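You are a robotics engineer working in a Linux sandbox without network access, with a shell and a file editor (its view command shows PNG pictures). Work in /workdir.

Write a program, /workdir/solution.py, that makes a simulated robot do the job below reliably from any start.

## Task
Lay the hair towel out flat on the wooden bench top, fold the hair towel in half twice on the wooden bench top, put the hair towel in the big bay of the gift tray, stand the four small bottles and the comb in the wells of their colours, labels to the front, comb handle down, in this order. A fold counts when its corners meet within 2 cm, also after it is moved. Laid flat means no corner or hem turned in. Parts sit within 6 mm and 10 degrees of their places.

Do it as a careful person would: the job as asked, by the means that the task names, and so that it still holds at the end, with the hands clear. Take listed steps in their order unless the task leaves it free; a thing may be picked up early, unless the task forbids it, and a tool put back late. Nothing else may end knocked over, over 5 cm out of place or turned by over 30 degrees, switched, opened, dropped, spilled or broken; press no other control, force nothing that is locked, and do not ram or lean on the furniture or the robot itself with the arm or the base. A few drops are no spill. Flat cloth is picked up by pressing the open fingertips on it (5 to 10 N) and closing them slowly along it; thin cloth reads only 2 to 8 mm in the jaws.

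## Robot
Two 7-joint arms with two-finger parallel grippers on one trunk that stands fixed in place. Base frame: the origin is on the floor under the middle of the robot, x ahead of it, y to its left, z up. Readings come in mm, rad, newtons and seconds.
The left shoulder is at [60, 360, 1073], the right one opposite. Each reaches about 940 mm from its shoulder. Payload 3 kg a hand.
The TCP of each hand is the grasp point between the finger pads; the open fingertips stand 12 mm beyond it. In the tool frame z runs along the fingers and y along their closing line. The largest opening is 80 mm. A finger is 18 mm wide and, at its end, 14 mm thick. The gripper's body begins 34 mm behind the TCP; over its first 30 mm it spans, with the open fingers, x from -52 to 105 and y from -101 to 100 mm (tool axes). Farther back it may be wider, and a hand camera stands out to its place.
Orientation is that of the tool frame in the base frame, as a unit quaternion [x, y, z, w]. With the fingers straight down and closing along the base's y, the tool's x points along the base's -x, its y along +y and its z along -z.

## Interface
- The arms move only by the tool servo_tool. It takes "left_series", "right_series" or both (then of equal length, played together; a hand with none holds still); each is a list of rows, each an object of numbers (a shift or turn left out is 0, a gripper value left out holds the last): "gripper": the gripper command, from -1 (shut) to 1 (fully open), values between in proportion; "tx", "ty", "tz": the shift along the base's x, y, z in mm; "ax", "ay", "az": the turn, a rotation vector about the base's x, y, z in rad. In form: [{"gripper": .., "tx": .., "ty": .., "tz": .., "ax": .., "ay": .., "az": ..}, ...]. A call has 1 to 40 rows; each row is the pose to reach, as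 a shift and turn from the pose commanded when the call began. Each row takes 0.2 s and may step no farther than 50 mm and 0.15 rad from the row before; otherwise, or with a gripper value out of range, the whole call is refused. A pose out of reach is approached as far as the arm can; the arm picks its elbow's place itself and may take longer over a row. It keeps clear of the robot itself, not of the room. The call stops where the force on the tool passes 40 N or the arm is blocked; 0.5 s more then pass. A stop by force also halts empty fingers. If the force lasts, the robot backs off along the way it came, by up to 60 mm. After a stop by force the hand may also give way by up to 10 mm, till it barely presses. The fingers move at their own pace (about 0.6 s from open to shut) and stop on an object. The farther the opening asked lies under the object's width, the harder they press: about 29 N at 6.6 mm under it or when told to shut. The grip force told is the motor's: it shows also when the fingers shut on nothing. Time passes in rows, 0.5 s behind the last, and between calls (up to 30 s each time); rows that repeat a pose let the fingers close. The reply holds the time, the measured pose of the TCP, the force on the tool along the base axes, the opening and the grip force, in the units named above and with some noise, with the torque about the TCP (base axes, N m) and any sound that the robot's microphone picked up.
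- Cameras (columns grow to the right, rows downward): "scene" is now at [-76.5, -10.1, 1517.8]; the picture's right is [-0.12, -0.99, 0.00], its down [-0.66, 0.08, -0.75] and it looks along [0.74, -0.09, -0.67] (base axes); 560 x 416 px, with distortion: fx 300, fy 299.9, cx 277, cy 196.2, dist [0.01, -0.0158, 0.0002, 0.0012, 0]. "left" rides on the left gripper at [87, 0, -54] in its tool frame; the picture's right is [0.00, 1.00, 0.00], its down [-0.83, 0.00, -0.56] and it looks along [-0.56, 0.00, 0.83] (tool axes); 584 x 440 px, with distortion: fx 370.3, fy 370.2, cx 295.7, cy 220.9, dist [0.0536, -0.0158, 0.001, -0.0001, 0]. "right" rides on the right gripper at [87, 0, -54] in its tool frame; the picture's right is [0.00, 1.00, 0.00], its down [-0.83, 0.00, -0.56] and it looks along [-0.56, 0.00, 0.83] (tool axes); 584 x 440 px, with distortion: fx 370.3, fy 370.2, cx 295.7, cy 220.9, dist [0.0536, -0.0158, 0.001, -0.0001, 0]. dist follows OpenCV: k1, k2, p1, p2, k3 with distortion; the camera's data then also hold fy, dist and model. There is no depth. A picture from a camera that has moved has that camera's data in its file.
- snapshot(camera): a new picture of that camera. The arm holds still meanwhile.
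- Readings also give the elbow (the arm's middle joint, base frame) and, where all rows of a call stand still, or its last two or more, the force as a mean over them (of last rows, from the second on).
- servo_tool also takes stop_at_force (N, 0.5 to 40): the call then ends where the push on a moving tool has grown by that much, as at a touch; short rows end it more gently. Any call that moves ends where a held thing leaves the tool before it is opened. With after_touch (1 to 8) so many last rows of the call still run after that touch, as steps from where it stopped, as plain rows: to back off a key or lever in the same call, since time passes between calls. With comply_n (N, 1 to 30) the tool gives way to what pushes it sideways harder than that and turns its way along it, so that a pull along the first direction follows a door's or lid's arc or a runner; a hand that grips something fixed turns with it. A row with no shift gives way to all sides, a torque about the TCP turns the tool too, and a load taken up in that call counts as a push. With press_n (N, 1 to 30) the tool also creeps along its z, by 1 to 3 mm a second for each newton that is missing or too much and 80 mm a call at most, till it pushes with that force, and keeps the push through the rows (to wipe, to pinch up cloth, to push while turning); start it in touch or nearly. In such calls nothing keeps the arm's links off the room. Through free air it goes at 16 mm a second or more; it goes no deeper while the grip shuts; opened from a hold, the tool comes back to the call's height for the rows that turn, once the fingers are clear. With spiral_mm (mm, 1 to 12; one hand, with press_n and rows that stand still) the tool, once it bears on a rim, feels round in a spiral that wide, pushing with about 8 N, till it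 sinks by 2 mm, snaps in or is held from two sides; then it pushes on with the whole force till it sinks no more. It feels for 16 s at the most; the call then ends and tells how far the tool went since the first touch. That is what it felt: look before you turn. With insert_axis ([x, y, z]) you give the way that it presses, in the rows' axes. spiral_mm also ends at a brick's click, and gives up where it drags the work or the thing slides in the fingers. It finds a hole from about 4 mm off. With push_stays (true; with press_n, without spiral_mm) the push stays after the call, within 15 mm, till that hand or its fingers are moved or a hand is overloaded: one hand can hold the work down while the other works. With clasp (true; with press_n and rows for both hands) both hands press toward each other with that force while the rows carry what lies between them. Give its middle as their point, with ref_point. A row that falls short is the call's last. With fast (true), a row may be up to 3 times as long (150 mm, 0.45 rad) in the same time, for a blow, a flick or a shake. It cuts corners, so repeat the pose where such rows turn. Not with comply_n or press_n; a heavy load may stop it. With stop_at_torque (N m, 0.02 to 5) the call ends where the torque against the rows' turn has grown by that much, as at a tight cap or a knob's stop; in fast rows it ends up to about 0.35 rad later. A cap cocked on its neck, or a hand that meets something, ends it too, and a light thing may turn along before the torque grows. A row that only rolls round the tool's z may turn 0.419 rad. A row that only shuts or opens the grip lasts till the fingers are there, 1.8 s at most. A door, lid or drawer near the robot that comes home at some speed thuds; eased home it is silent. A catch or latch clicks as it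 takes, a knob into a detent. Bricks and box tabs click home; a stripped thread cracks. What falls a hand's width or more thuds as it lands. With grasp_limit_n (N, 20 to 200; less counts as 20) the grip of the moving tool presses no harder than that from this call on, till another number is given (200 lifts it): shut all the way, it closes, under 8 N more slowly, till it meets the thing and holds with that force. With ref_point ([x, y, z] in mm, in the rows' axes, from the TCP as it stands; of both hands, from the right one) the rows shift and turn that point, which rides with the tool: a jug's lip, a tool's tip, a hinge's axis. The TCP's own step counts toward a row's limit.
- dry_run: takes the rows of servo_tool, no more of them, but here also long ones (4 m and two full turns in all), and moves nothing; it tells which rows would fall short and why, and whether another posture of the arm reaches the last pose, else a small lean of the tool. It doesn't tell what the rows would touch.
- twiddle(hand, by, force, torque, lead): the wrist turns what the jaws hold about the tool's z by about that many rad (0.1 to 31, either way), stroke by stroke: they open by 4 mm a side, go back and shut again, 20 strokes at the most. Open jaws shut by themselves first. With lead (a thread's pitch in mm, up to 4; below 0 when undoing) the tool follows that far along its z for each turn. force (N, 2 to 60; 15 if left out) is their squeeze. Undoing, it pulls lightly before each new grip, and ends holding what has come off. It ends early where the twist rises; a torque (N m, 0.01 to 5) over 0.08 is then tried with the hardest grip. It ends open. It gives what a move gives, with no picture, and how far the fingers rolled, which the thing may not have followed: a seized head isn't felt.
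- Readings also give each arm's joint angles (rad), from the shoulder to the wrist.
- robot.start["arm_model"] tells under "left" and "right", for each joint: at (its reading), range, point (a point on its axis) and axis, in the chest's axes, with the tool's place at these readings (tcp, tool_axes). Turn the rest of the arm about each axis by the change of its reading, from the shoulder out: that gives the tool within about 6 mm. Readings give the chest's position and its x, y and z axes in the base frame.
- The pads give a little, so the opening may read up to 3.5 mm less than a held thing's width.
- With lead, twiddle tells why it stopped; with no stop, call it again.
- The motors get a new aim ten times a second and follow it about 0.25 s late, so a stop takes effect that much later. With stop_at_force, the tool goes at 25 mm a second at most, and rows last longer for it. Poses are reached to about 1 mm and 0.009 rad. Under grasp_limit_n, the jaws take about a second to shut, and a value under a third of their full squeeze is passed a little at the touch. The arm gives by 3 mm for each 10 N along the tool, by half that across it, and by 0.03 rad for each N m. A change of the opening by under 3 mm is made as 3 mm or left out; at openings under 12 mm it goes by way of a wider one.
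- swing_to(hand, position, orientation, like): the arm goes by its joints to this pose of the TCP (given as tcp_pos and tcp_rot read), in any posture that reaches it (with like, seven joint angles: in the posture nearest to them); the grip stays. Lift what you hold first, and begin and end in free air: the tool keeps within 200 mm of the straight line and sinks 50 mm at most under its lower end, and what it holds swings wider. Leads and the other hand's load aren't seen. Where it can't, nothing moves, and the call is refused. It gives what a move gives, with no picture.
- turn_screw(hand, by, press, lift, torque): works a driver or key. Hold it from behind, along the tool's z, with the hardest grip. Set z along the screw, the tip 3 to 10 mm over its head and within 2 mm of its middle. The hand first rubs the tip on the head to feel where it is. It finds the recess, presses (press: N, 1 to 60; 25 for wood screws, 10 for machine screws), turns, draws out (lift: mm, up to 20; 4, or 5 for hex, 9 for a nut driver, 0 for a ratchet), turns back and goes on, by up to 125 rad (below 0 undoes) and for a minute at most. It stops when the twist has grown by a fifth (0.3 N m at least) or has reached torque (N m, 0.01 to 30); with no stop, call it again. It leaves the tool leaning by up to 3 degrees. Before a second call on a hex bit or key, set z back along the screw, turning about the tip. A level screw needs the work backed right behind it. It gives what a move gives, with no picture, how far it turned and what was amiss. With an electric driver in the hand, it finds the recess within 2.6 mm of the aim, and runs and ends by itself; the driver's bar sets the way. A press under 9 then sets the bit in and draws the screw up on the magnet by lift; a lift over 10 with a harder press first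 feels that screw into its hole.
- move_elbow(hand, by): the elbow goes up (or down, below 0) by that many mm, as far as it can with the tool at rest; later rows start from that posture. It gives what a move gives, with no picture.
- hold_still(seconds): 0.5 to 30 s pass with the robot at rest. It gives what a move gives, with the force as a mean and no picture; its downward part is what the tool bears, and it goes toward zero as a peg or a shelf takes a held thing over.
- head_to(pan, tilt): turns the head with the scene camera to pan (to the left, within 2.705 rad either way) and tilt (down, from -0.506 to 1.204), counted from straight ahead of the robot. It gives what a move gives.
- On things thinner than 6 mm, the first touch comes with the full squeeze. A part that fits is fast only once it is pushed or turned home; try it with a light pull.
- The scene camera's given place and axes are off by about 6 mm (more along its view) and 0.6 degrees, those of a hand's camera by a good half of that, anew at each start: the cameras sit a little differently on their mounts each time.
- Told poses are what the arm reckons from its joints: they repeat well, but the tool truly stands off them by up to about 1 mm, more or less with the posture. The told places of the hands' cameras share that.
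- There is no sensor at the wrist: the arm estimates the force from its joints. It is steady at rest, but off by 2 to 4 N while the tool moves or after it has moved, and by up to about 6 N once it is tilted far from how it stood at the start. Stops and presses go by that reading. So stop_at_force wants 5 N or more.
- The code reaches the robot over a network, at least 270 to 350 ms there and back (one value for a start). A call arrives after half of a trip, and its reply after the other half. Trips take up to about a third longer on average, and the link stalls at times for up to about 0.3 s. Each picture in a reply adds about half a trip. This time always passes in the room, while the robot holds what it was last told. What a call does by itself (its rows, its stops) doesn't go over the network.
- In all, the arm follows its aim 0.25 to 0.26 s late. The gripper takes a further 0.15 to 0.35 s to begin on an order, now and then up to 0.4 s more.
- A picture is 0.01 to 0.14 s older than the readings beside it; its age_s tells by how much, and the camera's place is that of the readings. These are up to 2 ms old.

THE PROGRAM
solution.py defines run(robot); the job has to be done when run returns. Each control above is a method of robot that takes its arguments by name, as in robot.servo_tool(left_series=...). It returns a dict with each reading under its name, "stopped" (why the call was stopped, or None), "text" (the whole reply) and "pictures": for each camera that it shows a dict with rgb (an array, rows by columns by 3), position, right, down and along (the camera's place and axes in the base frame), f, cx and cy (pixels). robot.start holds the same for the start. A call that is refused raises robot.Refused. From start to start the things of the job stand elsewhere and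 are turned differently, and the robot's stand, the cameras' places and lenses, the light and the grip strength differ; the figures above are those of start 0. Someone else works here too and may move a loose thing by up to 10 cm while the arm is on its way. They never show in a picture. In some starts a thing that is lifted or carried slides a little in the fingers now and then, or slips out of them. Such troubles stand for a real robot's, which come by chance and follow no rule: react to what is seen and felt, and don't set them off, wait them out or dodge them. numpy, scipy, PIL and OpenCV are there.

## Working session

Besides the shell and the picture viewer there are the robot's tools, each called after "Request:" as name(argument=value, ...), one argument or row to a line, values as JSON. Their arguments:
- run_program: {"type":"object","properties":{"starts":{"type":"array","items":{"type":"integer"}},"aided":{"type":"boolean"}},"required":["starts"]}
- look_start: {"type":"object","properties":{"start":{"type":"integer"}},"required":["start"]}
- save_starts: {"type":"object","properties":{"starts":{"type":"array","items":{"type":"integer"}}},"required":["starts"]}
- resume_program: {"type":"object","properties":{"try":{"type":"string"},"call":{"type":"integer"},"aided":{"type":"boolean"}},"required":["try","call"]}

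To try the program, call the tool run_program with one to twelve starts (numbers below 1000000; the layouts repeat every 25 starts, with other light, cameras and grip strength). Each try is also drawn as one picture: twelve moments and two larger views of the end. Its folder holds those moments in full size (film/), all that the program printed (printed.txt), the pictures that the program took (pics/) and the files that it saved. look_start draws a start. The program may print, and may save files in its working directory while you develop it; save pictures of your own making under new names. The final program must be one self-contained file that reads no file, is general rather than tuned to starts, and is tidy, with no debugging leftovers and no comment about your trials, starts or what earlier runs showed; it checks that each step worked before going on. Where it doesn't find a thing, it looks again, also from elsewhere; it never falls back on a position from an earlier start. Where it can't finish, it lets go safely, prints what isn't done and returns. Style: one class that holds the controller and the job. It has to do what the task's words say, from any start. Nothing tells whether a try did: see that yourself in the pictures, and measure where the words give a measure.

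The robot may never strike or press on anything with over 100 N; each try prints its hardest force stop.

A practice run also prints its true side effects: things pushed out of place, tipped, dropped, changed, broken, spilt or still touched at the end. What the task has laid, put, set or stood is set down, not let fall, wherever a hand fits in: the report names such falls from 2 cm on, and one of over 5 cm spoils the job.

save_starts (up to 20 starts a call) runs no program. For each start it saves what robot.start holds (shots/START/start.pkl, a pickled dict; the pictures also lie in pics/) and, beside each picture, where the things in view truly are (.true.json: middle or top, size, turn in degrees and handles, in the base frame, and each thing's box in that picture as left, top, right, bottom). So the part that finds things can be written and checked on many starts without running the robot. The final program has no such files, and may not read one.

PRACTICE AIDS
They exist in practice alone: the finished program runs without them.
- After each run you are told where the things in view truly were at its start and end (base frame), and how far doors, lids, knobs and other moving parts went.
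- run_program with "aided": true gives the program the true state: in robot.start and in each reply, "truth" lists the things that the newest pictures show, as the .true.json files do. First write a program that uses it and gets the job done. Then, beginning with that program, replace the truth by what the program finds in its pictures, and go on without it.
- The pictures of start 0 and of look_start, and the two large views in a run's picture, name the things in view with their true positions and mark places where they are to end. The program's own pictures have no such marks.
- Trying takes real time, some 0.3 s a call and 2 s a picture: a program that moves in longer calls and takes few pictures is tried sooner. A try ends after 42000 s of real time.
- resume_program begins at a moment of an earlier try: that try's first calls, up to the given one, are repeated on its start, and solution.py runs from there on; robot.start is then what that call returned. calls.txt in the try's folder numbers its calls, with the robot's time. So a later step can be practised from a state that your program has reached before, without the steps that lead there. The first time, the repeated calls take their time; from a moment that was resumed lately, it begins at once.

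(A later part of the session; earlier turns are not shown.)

View /tmp/m.png

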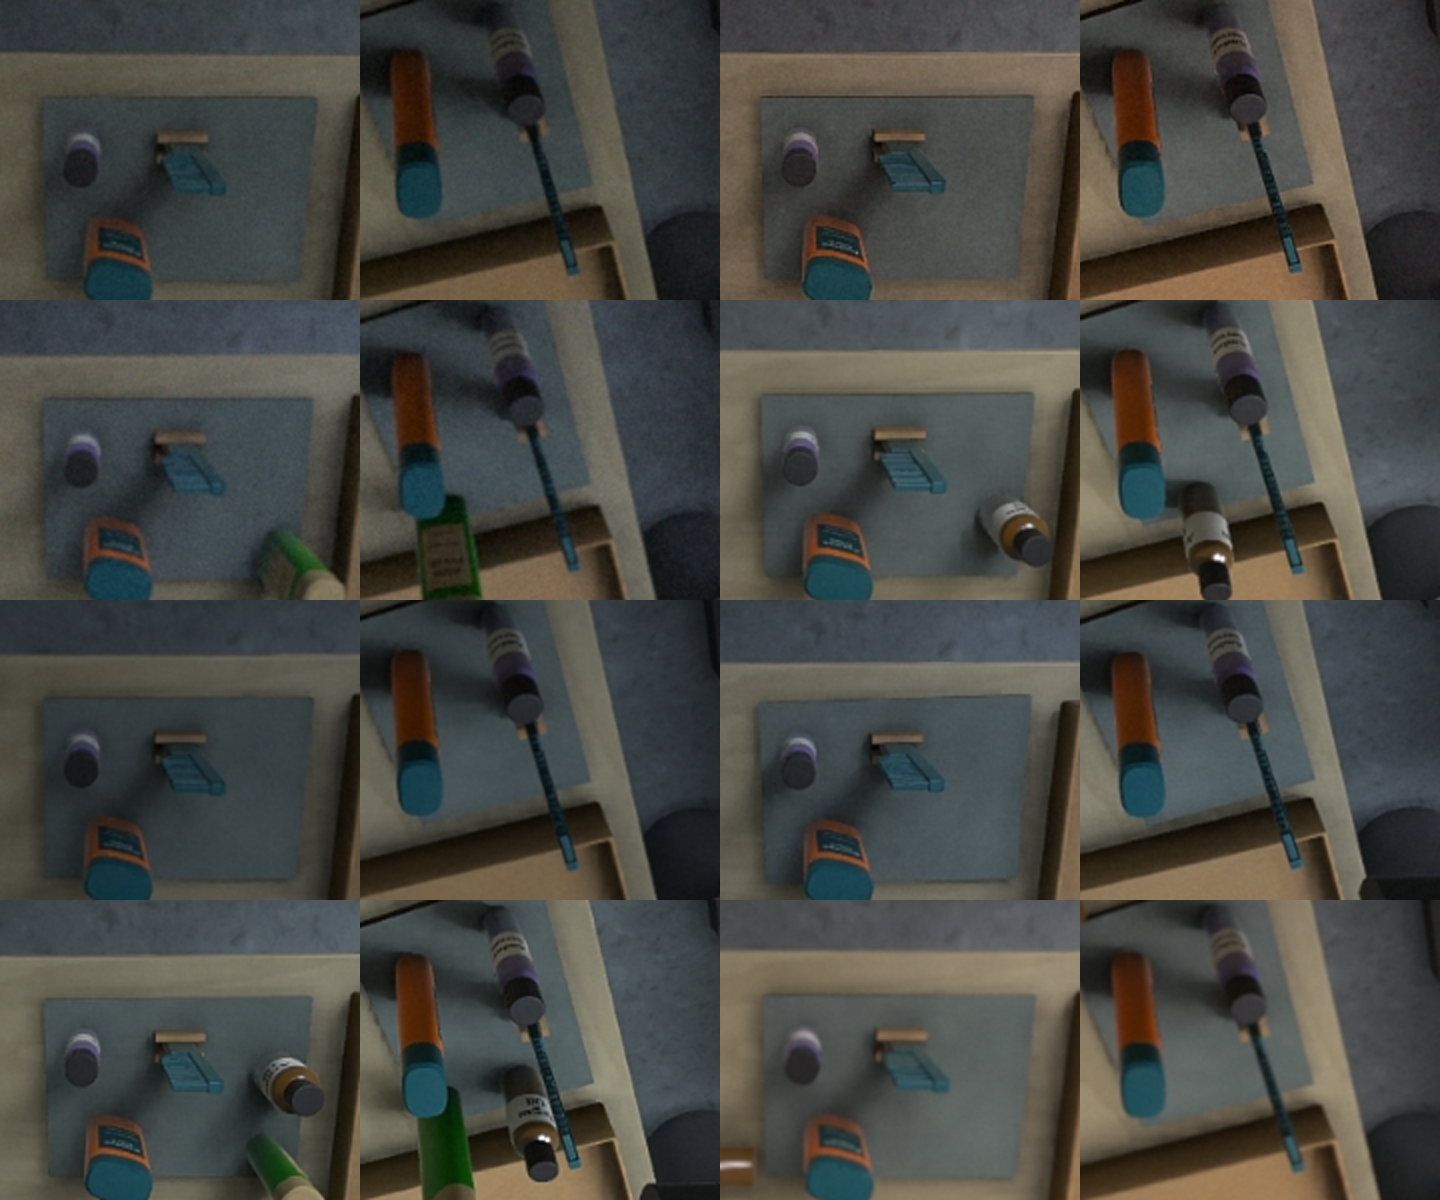

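```bash
cd /workdir; ls; ls src dev; wc -l src/*; cat dev/mk.sh; cat dev/hook.py
```

```text
__pycache__
dev
pics
runs
shots
solution.py
src
start0
dev:
b1.py
b2.py
b3.py
b4.py
base0.py
base1.py
bl.py
cal.py
cam.py
common.py
exp1.py
exp10.py
exp2.py
exp3.py
exp4.py
exp5.py
exp6.py
exp7.py
exp8.py
exp9.py
fl.sh
hook.py
last.sh
lib.py
log.py
mk.sh
mont.py
pk.py
ps.py
r1.py
r2.py
r3.py
r4.py
sv.py
t.py
t2.py
t3.py
vis.py
x1.py

src:
a_head.py
b_see.py
b_z_plan.py
c_ctrl.py
d_towel.py
e_fold.py
f_bay.py
g_items.py
  362 src/a_head.py
  243 src/b_see.py
  139 src/b_z_plan.py
  174 src/c_ctrl.py
  261 src/d_towel.py
   65 src/e_fold.py
   72 src/f_bay.py
  211 src/g_items.py
 1527 total
cd /workdir; cat src/[a-y]_*.py dev/hook.py "$@" > solution.py; python3 -m py_compile solution.py

import time as _time, sys as _sys, copy as _copy, pickle as _pk
_LOG=open('log.txt','w')
def print(*a):
    _LOG.write(' '.join(str(x) for x in a)+'\n'); _LOG.flush()
np.set_printoptions(precision=1,suppress=True)
def _f(x):
    if isinstance(x,Corner): return '<%d,%d %d a%d f%.1f>'%(*x.tip,heading(x.into),x.angle,x.flaw)
    if isinstance(x,dict): return '{'+' '.join('%s:%s'%(str(k)[:5],_f(v)) for k,v in x.items() if k not in('rgb',))+'}' if 'rgb' not in x else 'pic'
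    if isinstance(x,np.ndarray): return str(np.round(x,1).tolist()) if x.size<7 else 'arr'
    if isinstance(x,(list,tuple)): return '['+' '.join(_f(v) for v in x)+']'
    if isinstance(x,(float,np.floating)): return '%.2f'%x
    return str(x)
class Dev(GiftPacker):
    n=0; seen={}; hist=[]
    def call(s,control,**a):
        r=GiftPacker.call(s,control,**a); s.n+=1
        for t in r.get('truth',[]): s.seen[t['name']]=t
        if r.get('stopped'): print('   #%d stopped'%s.n,r['stopped'][:110])
        for l in r['text'].split('\n'):
            if 'out of reach' in l or 'sound' in l.lower() or 'thud' in l: print('   #%d'%s.n,l[:170])
        s.hist.append((r.get('t'),r.get('left_tcp_pos'),_copy.deepcopy({k:(tuple(v) if isinstance(v,Pose) else v) for k,v in s.__dict__.items() if k not in('robot','state','hist','last')})))
        if s.n%5==0: s.dump()
        return r
    def picture(s,camera):
        s.last=GiftPacker.picture(s,camera); return s.last
    def keep(s,name,**k):
        p={a:b for a,b in s.last.items() if a not in PALETTE}; p['rgb']=cv2.imencode('.png',p['rgb'])[1]
        _pk.dump(dict(pic=p,truth=s.seen,**k),open('%s_%03d.pk'%(name,s.n),'wb'))
    def dump(s): _pk.dump(s.hist,open('states.pkl','wb'))
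    def restore(s):
        import glob
        st=s.robot.start
        if st['t']<0.01: return False
        for f in sorted(glob.glob('/workdir/runs/*/states.pkl'))[::-1]:
            try: H=_pk.load(open(f,'rb'))
            except Exception: continue
            for t,p,d in H:
                if t is not None and abs(t-st['t'])<0.06 and p is not None and norm(np.subtract(p,st['left_tcp_pos']))<0.6:
                    s.__dict__.update(d); print('restored',f,s.n)
                    s.tray=Pose(*d['tray']) if d.get('tray') else standing((705,d['lane']-105,780),0) if d.get('lane') else None
                    s.mount={h:m if len(m)==6 else np.insert(m,3,(0,0)) for h,m in s.mount.items()}
                    return True
        return False
    def tr(s,item):
        t=s.seen.get({'shampoo':'mini shampoo','conditioner':'mini conditioner','serum':'hair serum'}.get(item.name,item.name))
        return '' if not t else '| T %s z%s y%s t%s'%(t['centre'][:2],t['foot_top_z'][0],t['yaw'],t['tilt'])
    def tw(s):
        t=s.seen.get('hair towel')
        if not t: return ''
        c=np.array(t['own_corners']); m=max(norm(p[:2]-q[:2]) for p in c for q in c)
        return '%s %.2f'%(c.astype(int).tolist(),t['lies_open'])+(' MAX %.1f'%m if m<80 else '')
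def _wrap(name):
    f=getattr(GiftPacker,name)
    def g(s,*a,**k):
        r=None
        try:
            r=f(s,*a,**k); return r
        except Setback as e:
            r='!! '+str(e)[:60]; raise
        finally:
            print('#%d t%.0f %s %s -> %s | w %.1f %.1f |'%(s.n,s.state['t'],name,_f(a) if name not in ('pinch','turn_over','flat_corners','near_hem','fold_once','fold_twice','transfer') else '',_f(r),s.gap('left'),s.gap('right')),s.tw() if name in TW else '')
    setattr(Dev,name,g)
TW='fetch survey pinch drag_out drape turn_over let_go fold_once fold_twice slide lay_in_bay find_packet'.split()
for _n in TW+'close_up top_hem near_hem flat_corners measure_tray transfer'.split():
    if hasattr(GiftPacker,_n): _wrap(_n)
def _which(robot):
    import pickle,glob
    for f in glob.glob('/workdir/shots/*/start.pkl'):
        d=pickle.load(open(f,'rb'))
        if d['left_tcp_pos']==list(robot.start['left_tcp_pos']): return int(f.split('/')[-2])

_fp=Dev.find_packet
def _fp2(s,g,floor=BENCH):
    try: return _fp(s,g,floor)
    finally: s.keep('packet',guess=tuple(g),floor=floor)
Dev.find_packet=_fp2
```

```bash
cd /workdir; cat src/a_head.py
```

```text
"""Fold a hair towel into a gift tray and stand four bottles and a comb in the tray's wells.

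Lengths are in mm and angles in degrees, in the robot's base frame. A tool orientation is a
yaw about the vertical and a tilt: the horizontal direction in which the fingers lean, scaled
by the angle of the lean.
"""
from collections import namedtuple
from functools import lru_cache
from itertools import combinations, permutations

import cv2
import numpy as np
from scipy.ndimage import gaussian_filter, gaussian_filter1d, map_coordinates, maximum_filter1d
from scipy.optimize import least_squares, minimize
from scipy.spatial.transform import Rotation

# Robot
HANDS = ('left', 'right')
SIDE = {'left': 1, 'right': -1}
SHOULDER = {'left': np.array([60., 360., 1073.]), 'right': np.array([60., -360., 1073.])}
MID_YAW = {'left': -60., 'right': 60.}      # middle of the wrist's range of turn
FINGERS_DOWN = np.diag([-1., 1., -1.])
CAMERA_AT = np.array([87., 0., -54.])       # hand camera in the tool frame
CAMERA_ALONG = np.array([-0.5615, 0., 0.8275])
UPRIGHT = np.zeros(2)
# Boxes round one half (y > 0) of the gripper, in the tool frame; a finger's y counts from its pad.
FINGER = np.array([[(-9, 0, -8), (9, 14, 12)], [(-11, 0, -34), (11, 26, -8)]], float)
PALM = np.array([[(-25, 0, -100), (25, 101, -34)], [(-52, 0, -100), (0, 23, -34)], [(66, 0, -75), (105, 18, -34)],
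                 [(0, 0, -100), (90, 12, -58)], [(-55, 0, -260), (55, 95, -100)]], float)

# Bench and towel
BENCH = 780.                                # height of the top
FRONT = 525.                                # x of its front edge
WOOD = (0.04, -0.15)                        # its colour, as colours() gives it in neutral light
LONG, SHORT = 418., 290.
INSET = 35.                                 # a corner is pinched this far from its tip
HEM_INSET = 30.                             # a hem is pinched this far from its ends
STAGGER = 9.                                # the first fold is set off by this; the second takes it up
OVERHANG = 38.                              # of the folded towel over the bench's edge, to be gripped there
# Letting go of a folded edge, row by row: the gap, how far the hand has gone on, and how far up.
HEM_RELEASE = [(gap, gap / 2 - 2, 0) for gap in (16, 16, 24, 32, 40, 48, 56, 60, 60, 60, 60)] + [(60, 28, 30)]
END_RELEASE = [(16, 4, 0)] * 4 + [(80, on, 0) for on in (16, 28, 36, 36, 36, 36)] + [(80, 36, 30)]

Aim = namedtuple('Aim', 'at yaw tilt gap', defaults=(None, None, None))
Corner = namedtuple('Corner', 'tip into angle flaw')
Box = namedtuple('Box', 'middle along length width')
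Pinch = namedtuple('Pinch', 'aim cloth drift')
Pose = namedtuple('Pose', 'at axes')
Band = namedtuple('Band', 'low high depth width colour offset', defaults=(0.,))
Well = namedtuple('Well', 'y depth width squareness colour')
Item = namedtuple('Item', 'name squareness bands label holds well shown', defaults=((-1, 999),))
Grips = namedtuple('Grips', 'at axes width cost')
Transfer = namedtuple('Transfer', 'cost item grip width goal')

# The tray's frame: origin on the bench under its middle, x towards the wells.
TRAY = np.array([335., 210., 36.])
BAY = np.array([-37.5, 0., 4.])               # middle of the floor of the big bay
WELL_X, WELL_RIM = 128.8, 28.
BOARD = 8.                                  # thickness of the board on which the comb is kept

# An item's frame: origin in the middle of its foot, z along it, x out of its label or flat side.
SHAMPOO = Item('shampoo', 2.65, (Band(0, 88.3, 23, 37, 'green'), Band(88.3, 105, 22.6, 36.6, 'tan')), 'tan',
               (78, 86), Well(75.9, 28, 42, 2.8, 'green'))
CONDITIONER = Item('conditioner', 2.65, (Band(0, 88.3, 23, 37, 'orange'), Band(88.3, 105, 22.6, 36.6, 'teal')), 'teal',
                   (78, 86), Well(26.9, 28, 42, 2.8, 'orange'))
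OIL = Item('hair oil', 2., (Band(0, 27, 28, 28, 'glass'), Band(27, 53, 28, 28, 'white'),
                            Band(53, 62, 28, 28, 'amber'), Band(68, 83, 18, 18, 'black')), None,
           (55, 79), Well(-17.1, 32.5, 32.5, 2., 'glass'))
SERUM = Item('serum', 2., (Band(0, 27.5, 20, 20, 'purple'), Band(27.5, 52.5, 20, 20, 'white'),
                           Band(52.5, 73.5, 20, 20, 'purple'), Band(73.5, 91, 18, 18, 'black')), None,
             (64, 85), Well(-51.9, 24, 24, 2., 'purple'))
COMB = Item('comb', 12., (Band(0, 51, 6, 18, 'teal'), Band(55, 133, 3.2, 16.6, 'teal', 7.3), Band(51, 135, 6, 8, 'teal', -5)),
            None, (112, 124), Well(-86.1, 22, 9.5, 12., 'teal'))
ITEMS = (SERUM, OIL, SHAMPOO, CONDITIONER, COMB)
CLEAR = 925.                                # nothing that the job handles stands taller than this
FOUND = 0.2                                 # a fit of less merit is doubtful
SURE = 0.4                                  # a fit of this merit needs no rival
TRAY_SUPPORT = 0.35                         # the least share of the tray's edges that a fit must find
STOP_COST = 35.                             # of putting an item down on the way, in degrees of awkwardness
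PRINT_SPAN = 106.                           # the round labels bear their print twice, each this wide

# Ranges of the three values of colours(), the brightness counted from that of the wood.
PALETTE = {'green': ((-9, -0.3), (-9, -0.35), (-9, 9)), 'orange': ((0.42, 9), (-9, -0.3), (-9, 9)),
           'teal': ((-9, -0.36), (-0.08, 9), (-9, 9)), 'purple': ((-0.06, 0.13), (0.16, 9), (-1.3, 9)),
           'white': ((-0.04, 0.04), (-0.06, 0.1), (-0.5, 9)), 'black': ((-0.1, 0.1), (-0.15, 0.15), (-9, -1.35)),
           'amber': ((0.17, 0.42), (-1.2, -0.42), (-1.5, -0.4)), 'glass': ((0.05, 0.42), (-1.2, -0.2), (-1.5, -0.4)),
           'tan': ((0.09, 0.16), (-0.5, -0.26), (-1., 9)), 'card': ((0.15, 0.3), (-0.6, -0.22), (-9, 9))}


# ---------------------------------------------------------------- geometry

def vec(*values):
    return np.array(values, float)


def norm(v):
    return float(np.linalg.norm(v))


def unit(v):
    return np.asarray(v, float) / norm(v)


def heading(v):
    return float(np.degrees(np.arctan2(v[1], v[0])))


def direction(angle):
    return vec(np.cos(np.radians(angle)), np.sin(np.radians(angle)))


def right_of(v):
    return vec(v[1], -v[0])


def wrap(angle, middle=0., period=360.):
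    return (angle - middle + period / 2) % period - period / 2 + middle


def cross(a, b):
    return a[..., 0] * b[..., 1] - a[..., 1] * b[..., 0]


def turn(axis, angle):
    return Rotation.from_rotvec(unit(axis) * np.radians(angle)).as_matrix()


def tool_axes(yaw, tilt):
    lean = Rotation.from_rotvec(np.radians([tilt[1], -tilt[0], 0.])).as_matrix()
    return lean @ turn((0, 0, 1), yaw) @ FINGERS_DOWN


def yaw_and_tilt(hand, axes):
    """The inverse of tool_axes, for one orientation or a stack of them."""
    fingers = axes[..., 2]
    level = np.maximum(np.linalg.norm(fingers[..., :2], axis=-1, keepdims=True), 1e-9)
    yaw = np.degrees(np.arctan2(-axes[..., 1, 0] - axes[..., 0, 1], axes[..., 1, 1] - axes[..., 0, 0]))
    return wrap(yaw, MID_YAW[hand]), fingers[..., :2] / level * np.degrees(np.arctan2(level, -fingers[..., 2:]))


def stretch(hand, at, axes):
    """How far the wrist behind a tool pose is from the shoulder, as a share of the arm's length."""
    wrist = at - 207. * axes[..., 2] - SHOULDER[hand]
    depth = (wrist * axes[..., 2]).sum(-1)
    return np.hypot(np.sqrt((wrist ** 2).sum(-1) - depth ** 2) - 88., depth) / 719.


def in_reach(hand, at, axes):
    return stretch(hand, at, axes) < 0.974


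def least_tilt(hand, at, yaw, along=None, most=45):
    """The smallest lean (away from the shoulder, or along a line) that reaches; None if none does."""
    outward = unit((at - SHOULDER[hand])[:2])
    if along is not None:
        outward = along * np.sign(along @ outward)
    for angle in range(most + 1):
        if in_reach(hand, at, tool_axes(yaw, angle * outward)):
            return angle * outward
    return None


# ---------------------------------------------------------------- pictures

def project(picture, points):
    """Pixel coordinates of points in space."""
    axes = np.array([picture['right'], picture['down'], picture['along']])
    local = (np.asarray(points, float) - picture['position']) @ axes.T
    depth = np.maximum(local[..., 2], 1e-3)
    x, y = local[..., 0] / depth, local[..., 1] / depth
    k1, k2, p1, p2, k3 = picture['dist']
    r2 = np.minimum(x * x + y * y, 2.5)
    radial = 1 + r2 * (k1 + r2 * (k2 + r2 * k3))
    u = x * radial + 2 * p1 * x * y + p2 * (r2 + 2 * x * x)
    v = y * radial + p1 * (r2 + 2 * y * y) + 2 * p2 * x * y
    return np.stack([picture['f'] * u + picture['cx'], picture['fy'] * v + picture['cy']], -1)


def at_height(xy, z):
    xy = np.asarray(xy, float)
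    return np.concatenate([xy, np.full(xy.shape[:-1] + (1,), z)], -1)


def sample(picture, image, points, outside=0.):
    """Values of a one-channel image where the points in space appear."""
    uv = project(picture, points)
    return map_coordinates(image, [uv[..., 1], uv[..., 0]], order=1, cval=outside)


def colours(picture, blur=0.8):
    """Log ratios of red and of blue to green, which shadows leave alone, and log brightness."""
    log = np.log(cv2.GaussianBlur(picture['rgb'].astype(np.float32), (0, 0), blur) + 3)
    cast = picture.get('cast', (0., 0.))
    return log[..., 0] - log[..., 1] - cast[0], log[..., 2] - log[..., 1] - cast[1], log[..., 1]


def colour_cast(picture, right, left):
    """A camera's tint, from a stretch of the bench between two values of y that is mostly bare."""
    grid = at_height(np.mgrid[FRONT + 15:900:6, right:left:6].reshape(2, -1).T, BENCH)
    red, blue = (sample(picture, tint, grid, np.nan) for tint in colours({**picture, 'cast': (0., 0.)}, 2.)[:2])
    low, high = np.nanpercentile(red + blue, (10, 35))
    wood = (red + blue >= low) & (red + blue <= high)
    return np.median(red[wood]) - WOOD[0], np.median(blue[wood]) - WOOD[1]


def pinkness(picture):
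    red, blue, _ = colours(picture)
    return np.minimum.reduce([red + 0.65 * blue - 0.15, red - 0.11, blue + 0.12, 0.75 * red + 0.14 - blue])


def towel_outline(picture, low, high, z=BENCH + 3):
    """Outline of the largest pink patch in a window of the bench: anticlockwise, a point per mm."""
    grid = np.stack(np.meshgrid(np.arange(low[0], high[0]), np.arange(low[1], high[1]), indexing='ij'), -1)
    mask = (sample(picture, pinkness(picture), at_height(grid, z), -1.) > 0).astype(np.uint8)
    mask = cv2.morphologyEx(mask, cv2.MORPH_CLOSE, np.ones((3, 3), np.uint8))
    contours = cv2.findContours(mask, cv2.RETR_EXTERNAL, cv2.CHAIN_APPROX_NONE)[0]
    if not contours or max(map(cv2.contourArea, contours)) < 1200:
        return None
    ring = gaussian_filter1d(max(contours, key=cv2.contourArea)[:, 0, ::-1] + np.asarray(low, float), 1., 0, mode='wrap')
    ring = np.vstack([ring, ring[:1]])
    run = np.r_[0, np.cumsum(np.linalg.norm(np.diff(ring, axis=0), axis=1))]
    ring = np.stack([np.interp(np.arange(run[-1]), run, ring[:, k]) for k in (0, 1)], 1)
    if area(ring) < 0:
        ring = ring[::-1]
    # Seen at a slant, the thickness of the cloth widens its outline.
    along = np.roll(ring, -4, 0) - np.roll(ring, 4, 0)
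    inward = np.stack([-along[:, 1], along[:, 0]], 1) / np.maximum(np.linalg.norm(along, axis=1), 1e-6)[:, None]
    slant = np.abs(((ring - picture['position'][:2]) * inward).sum(1)) / (picture['position'][2] - z)
    return ring + inward * np.minimum(2.5 * slant, 4.)[:, None]


def area(ring):
    return float(cross(ring, np.roll(ring, -1, 0)).sum() / 2)


def towel_corners(picture, ring):
    """The points of an outline; the lower its flaw, the more a point is like a free, flat corner."""
    before, after = ring - np.roll(ring, 14, 0), np.roll(ring, -14, 0) - ring
    bend = np.degrees(np.arctan2(cross(before, after), (before * after).sum(1)))
    brightness = colours(picture, 1.3)[2]
    patch = np.array([(s, t) for s in range(7, 48, 3) for t in range(7, 48, 3) if s + t < 62], float)
    found = []
    for i in np.flatnonzero((bend > 40) & (bend == maximum_filter1d(bend, 25, mode='wrap'))):
        middles, sides, crooked = [], [], 0.
        for sense in (-1, 1):
            edge = ring[(i + sense * np.arange(6, 42)) % len(ring)]
            middle = edge.mean(0)
            side = np.linalg.svd(edge - middle, full_matrices=False)[2][0]
            middles.append(middle)
            sides.append(side * np.sign(side @ (middle - ring[i])))
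            crooked = max(crooked, np.abs(cross(edge - middle, side)).max())
        angle = np.degrees(np.arccos(np.clip(sides[0] @ sides[1], -1, 1)))
        if angle > 140:
            continue
        into = unit(sides[0] + sides[1])
        near = ring[(i + np.arange(-12, 13)) % len(ring)]
        tip = near[np.argmin(near @ into)]
        blunt = 12.
        if angle > 60:
            meet = middles[0] + sides[0] * cross(middles[1] - middles[0], sides[1]) / cross(sides[0], sides[1])
            blunt = norm(meet - tip)
            tip = meet if blunt < 8 else tip
        rough = sample(picture, brightness, at_height(tip + patch @ np.array(sides), BENCH + 5)).std()
        flaw = ((angle - 88) / 12) ** 2 + (crooked / 2.5) ** 2 + (blunt / 4) ** 2 + (rough / 0.06) ** 2
        found.append(Corner(tip, into, angle, flaw))
    return sorted(found, key=lambda corner: corner.flaw)


def hem_clarity(picture, start, end):
    """How plainly an edge of the cloth, on the bench or on other cloth, runs from start to end."""
    brightness = colours(picture, 0.7)[2]
    along = unit(end - start)
    strip = (np.linspace(start, end, 100)[14:66, None]
             + np.arange(-30, 31)[None, :, None] * vec(-along[1], along[0]))
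    shade = gaussian_filter1d(sample(picture, brightness, at_height(strip, BENCH + 7)), 1.5, 0)
    pink = sample(picture, pinkness(picture), at_height(strip, BENCH + 7), -1.) > 0
    line = np.minimum(shade[:, :-16], shade[:, 16:]) - shade[:, 8:-8]
    clarity = np.where(pink[:, :-16] != pink[:, 16:], 0.2, line * pink[:, 8:-8]).max(1)
    return float(np.percentile(clarity, 15))


def bare_hem(ring, right, left):
    """Whether the outline runs from one corner to the other as a single, gently bent long hem."""
    first, last = (np.argmin(np.linalg.norm(ring - corner.tip, axis=1)) for corner in (left, right))
    edge = np.roll(ring, -first, 0)[:(last - first) % len(ring) + 1:20]
    if abs(((last - first) % len(ring)) - LONG) > 25:
        return False
    steps = np.diff(edge[1:], axis=0)
    return np.abs(cross(steps[:-1], steps[1:])).max() < 0.3 * 20 ** 2


def box_round(ring, along):
    """The rectangle round an outline whose length runs in a given direction."""
    axes = np.array([along, right_of(along)])
    low, high = (ring @ axes.T).min(0), (ring @ axes.T).max(0)
    return Box((low + high) / 2 @ axes, along, *(high - low))


def fold_error(picture, ring, packet, z):
    """About how far apart the corners of the twice folded towel lie; infinite if a flap lies across it."""
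    inward = np.array([packet.along, -right_of(packet.along)])
    corner = packet.middle - vec(packet.length, packet.width) / 2 @ inward
    grid = corner + np.moveaxis(np.mgrid[0:packet.length:0.5, 0:packet.width:0.5], 0, -1) @ inward
    shade = sample(picture, colours(picture, 0.6)[2], at_height(grid, z))
    if (np.linalg.norm(np.gradient(gaussian_filter(shade, 2.)), axis=0)[100:-30, 44:-44] > 0.02).sum() > 100:
        return np.inf
    # The top layer's hem is the last dark line from the open end, next to the corners.
    strip = gaussian_filter(shade[:130, 24:56], (1., 4.))
    line = np.minimum(strip[:-16], strip[16:]) - strip[8:-8]
    hems = [4 + np.flatnonzero(dark > 0.4 * max(dark.max(), 0.08)).max(initial=0) / 2 for dark in line.T]
    outline = (ring - corner) @ inward.T
    hem = np.median(hems)
    top = vec(hem, outline[np.abs(outline[:, 0] - hem - 4) < 2, 1].min())
    return norm(top - outline[np.argmin(outline @ (1, 0.4))]) - 1


def point_towards(ring, away, near=None):
    """Where an outline reaches farthest in a direction, as a corner to pinch."""
    reach = ring @ away
    if near is not None:
        reach = np.where(np.linalg.norm(ring - near, axis=1) < 45, reach, -np.inf)
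    i = int(np.argmax(reach))
    around = ring[(i + np.arange(-30, 31)) % len(ring)]
    i += int(np.flatnonzero(around @ away > ring[i] @ away - 8).mean()) - 30
    tip, before, after = ring[np.array([i, i - 60, i + 60]) % len(ring)]
    angle = abs(wrap(heading(before - tip) - heading(after - tip)))
    into = unit(unit(before - tip) + unit(after - tip)) if angle < 140 else -away
    return Corner(tip, into, angle, np.inf)


def mount_error(picture, tcp, axes, gap):
    """Shift (along its own axes) and roll of a hand camera that put the finger pads where they show."""
    log = np.log(cv2.GaussianBlur(picture['rgb'].astype(np.float32).sum(2), (0, 0), 0.7) + 30)
    across, down = cv2.Sobel(log, -1, 1, 0) / 8, cv2.Sobel(log, -1, 0, 1) / 8
    marks, seen = [], []
    for side in (-1, 1):
        pad = tcp + np.array([[9, side * (gap / 2 + 5), 12], [-8, side * gap / 2, 9]]) @ axes.T
        (u_end, v_end), (u_face, v_face) = np.round(project(picture, pad))
        end = cv2.getRectSubPix(cv2.blur(np.clip(-down, -.3, .3), (27, 1)), (101, 101), (u_end, v_end))
        face = cv2.getRectSubPix(cv2.blur(np.clip(-side * across, -.3, .3), (1, 17)), (101, 101), (u_face, v_face))
        fit = (np.minimum(end, face) + 0.3 * (end + face))[4:-4, 4:-4]
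        row, column = np.add(np.unravel_index(np.argmax(fit), fit.shape), 4)
        if min(end[row, column], face[row, column]) < 0.035:
            return None
        steps = np.arange(-3, 4)
        marks.append(pad)
        seen += [v_end + row - 50 + np.average(steps, weights=np.maximum(end[row + steps, column], 0) ** 2),
                 u_face + column - 50 + np.average(steps, weights=np.maximum(face[row, column + steps], 0) ** 2)]

    def misfit(error):
        pixels = project(remounted(picture, np.insert(error, 3, (0., 0.))), np.array(marks))
        return np.stack([pixels[:, 0, 1], pixels[:, 1, 0]], 1).ravel() - seen

    error = least_squares(misfit, np.zeros(4)).x
    return np.insert(error, 3, (0., 0.)) if norm(error[:3]) < 16 and abs(error[3]) < 1.5 else None


def remounted(picture, error):
    """A picture whose camera is shifted along its own axes and turned about them."""
    axes = np.array([picture['right'], picture['down'], picture['along']])
    right, down, along = Rotation.from_rotvec(np.radians(error[3:]) @ axes).apply(axes)
    return {**picture, 'position': picture['position'] + error[:3] @ axes, 'right': right, 'down': down, 'along': along}
```

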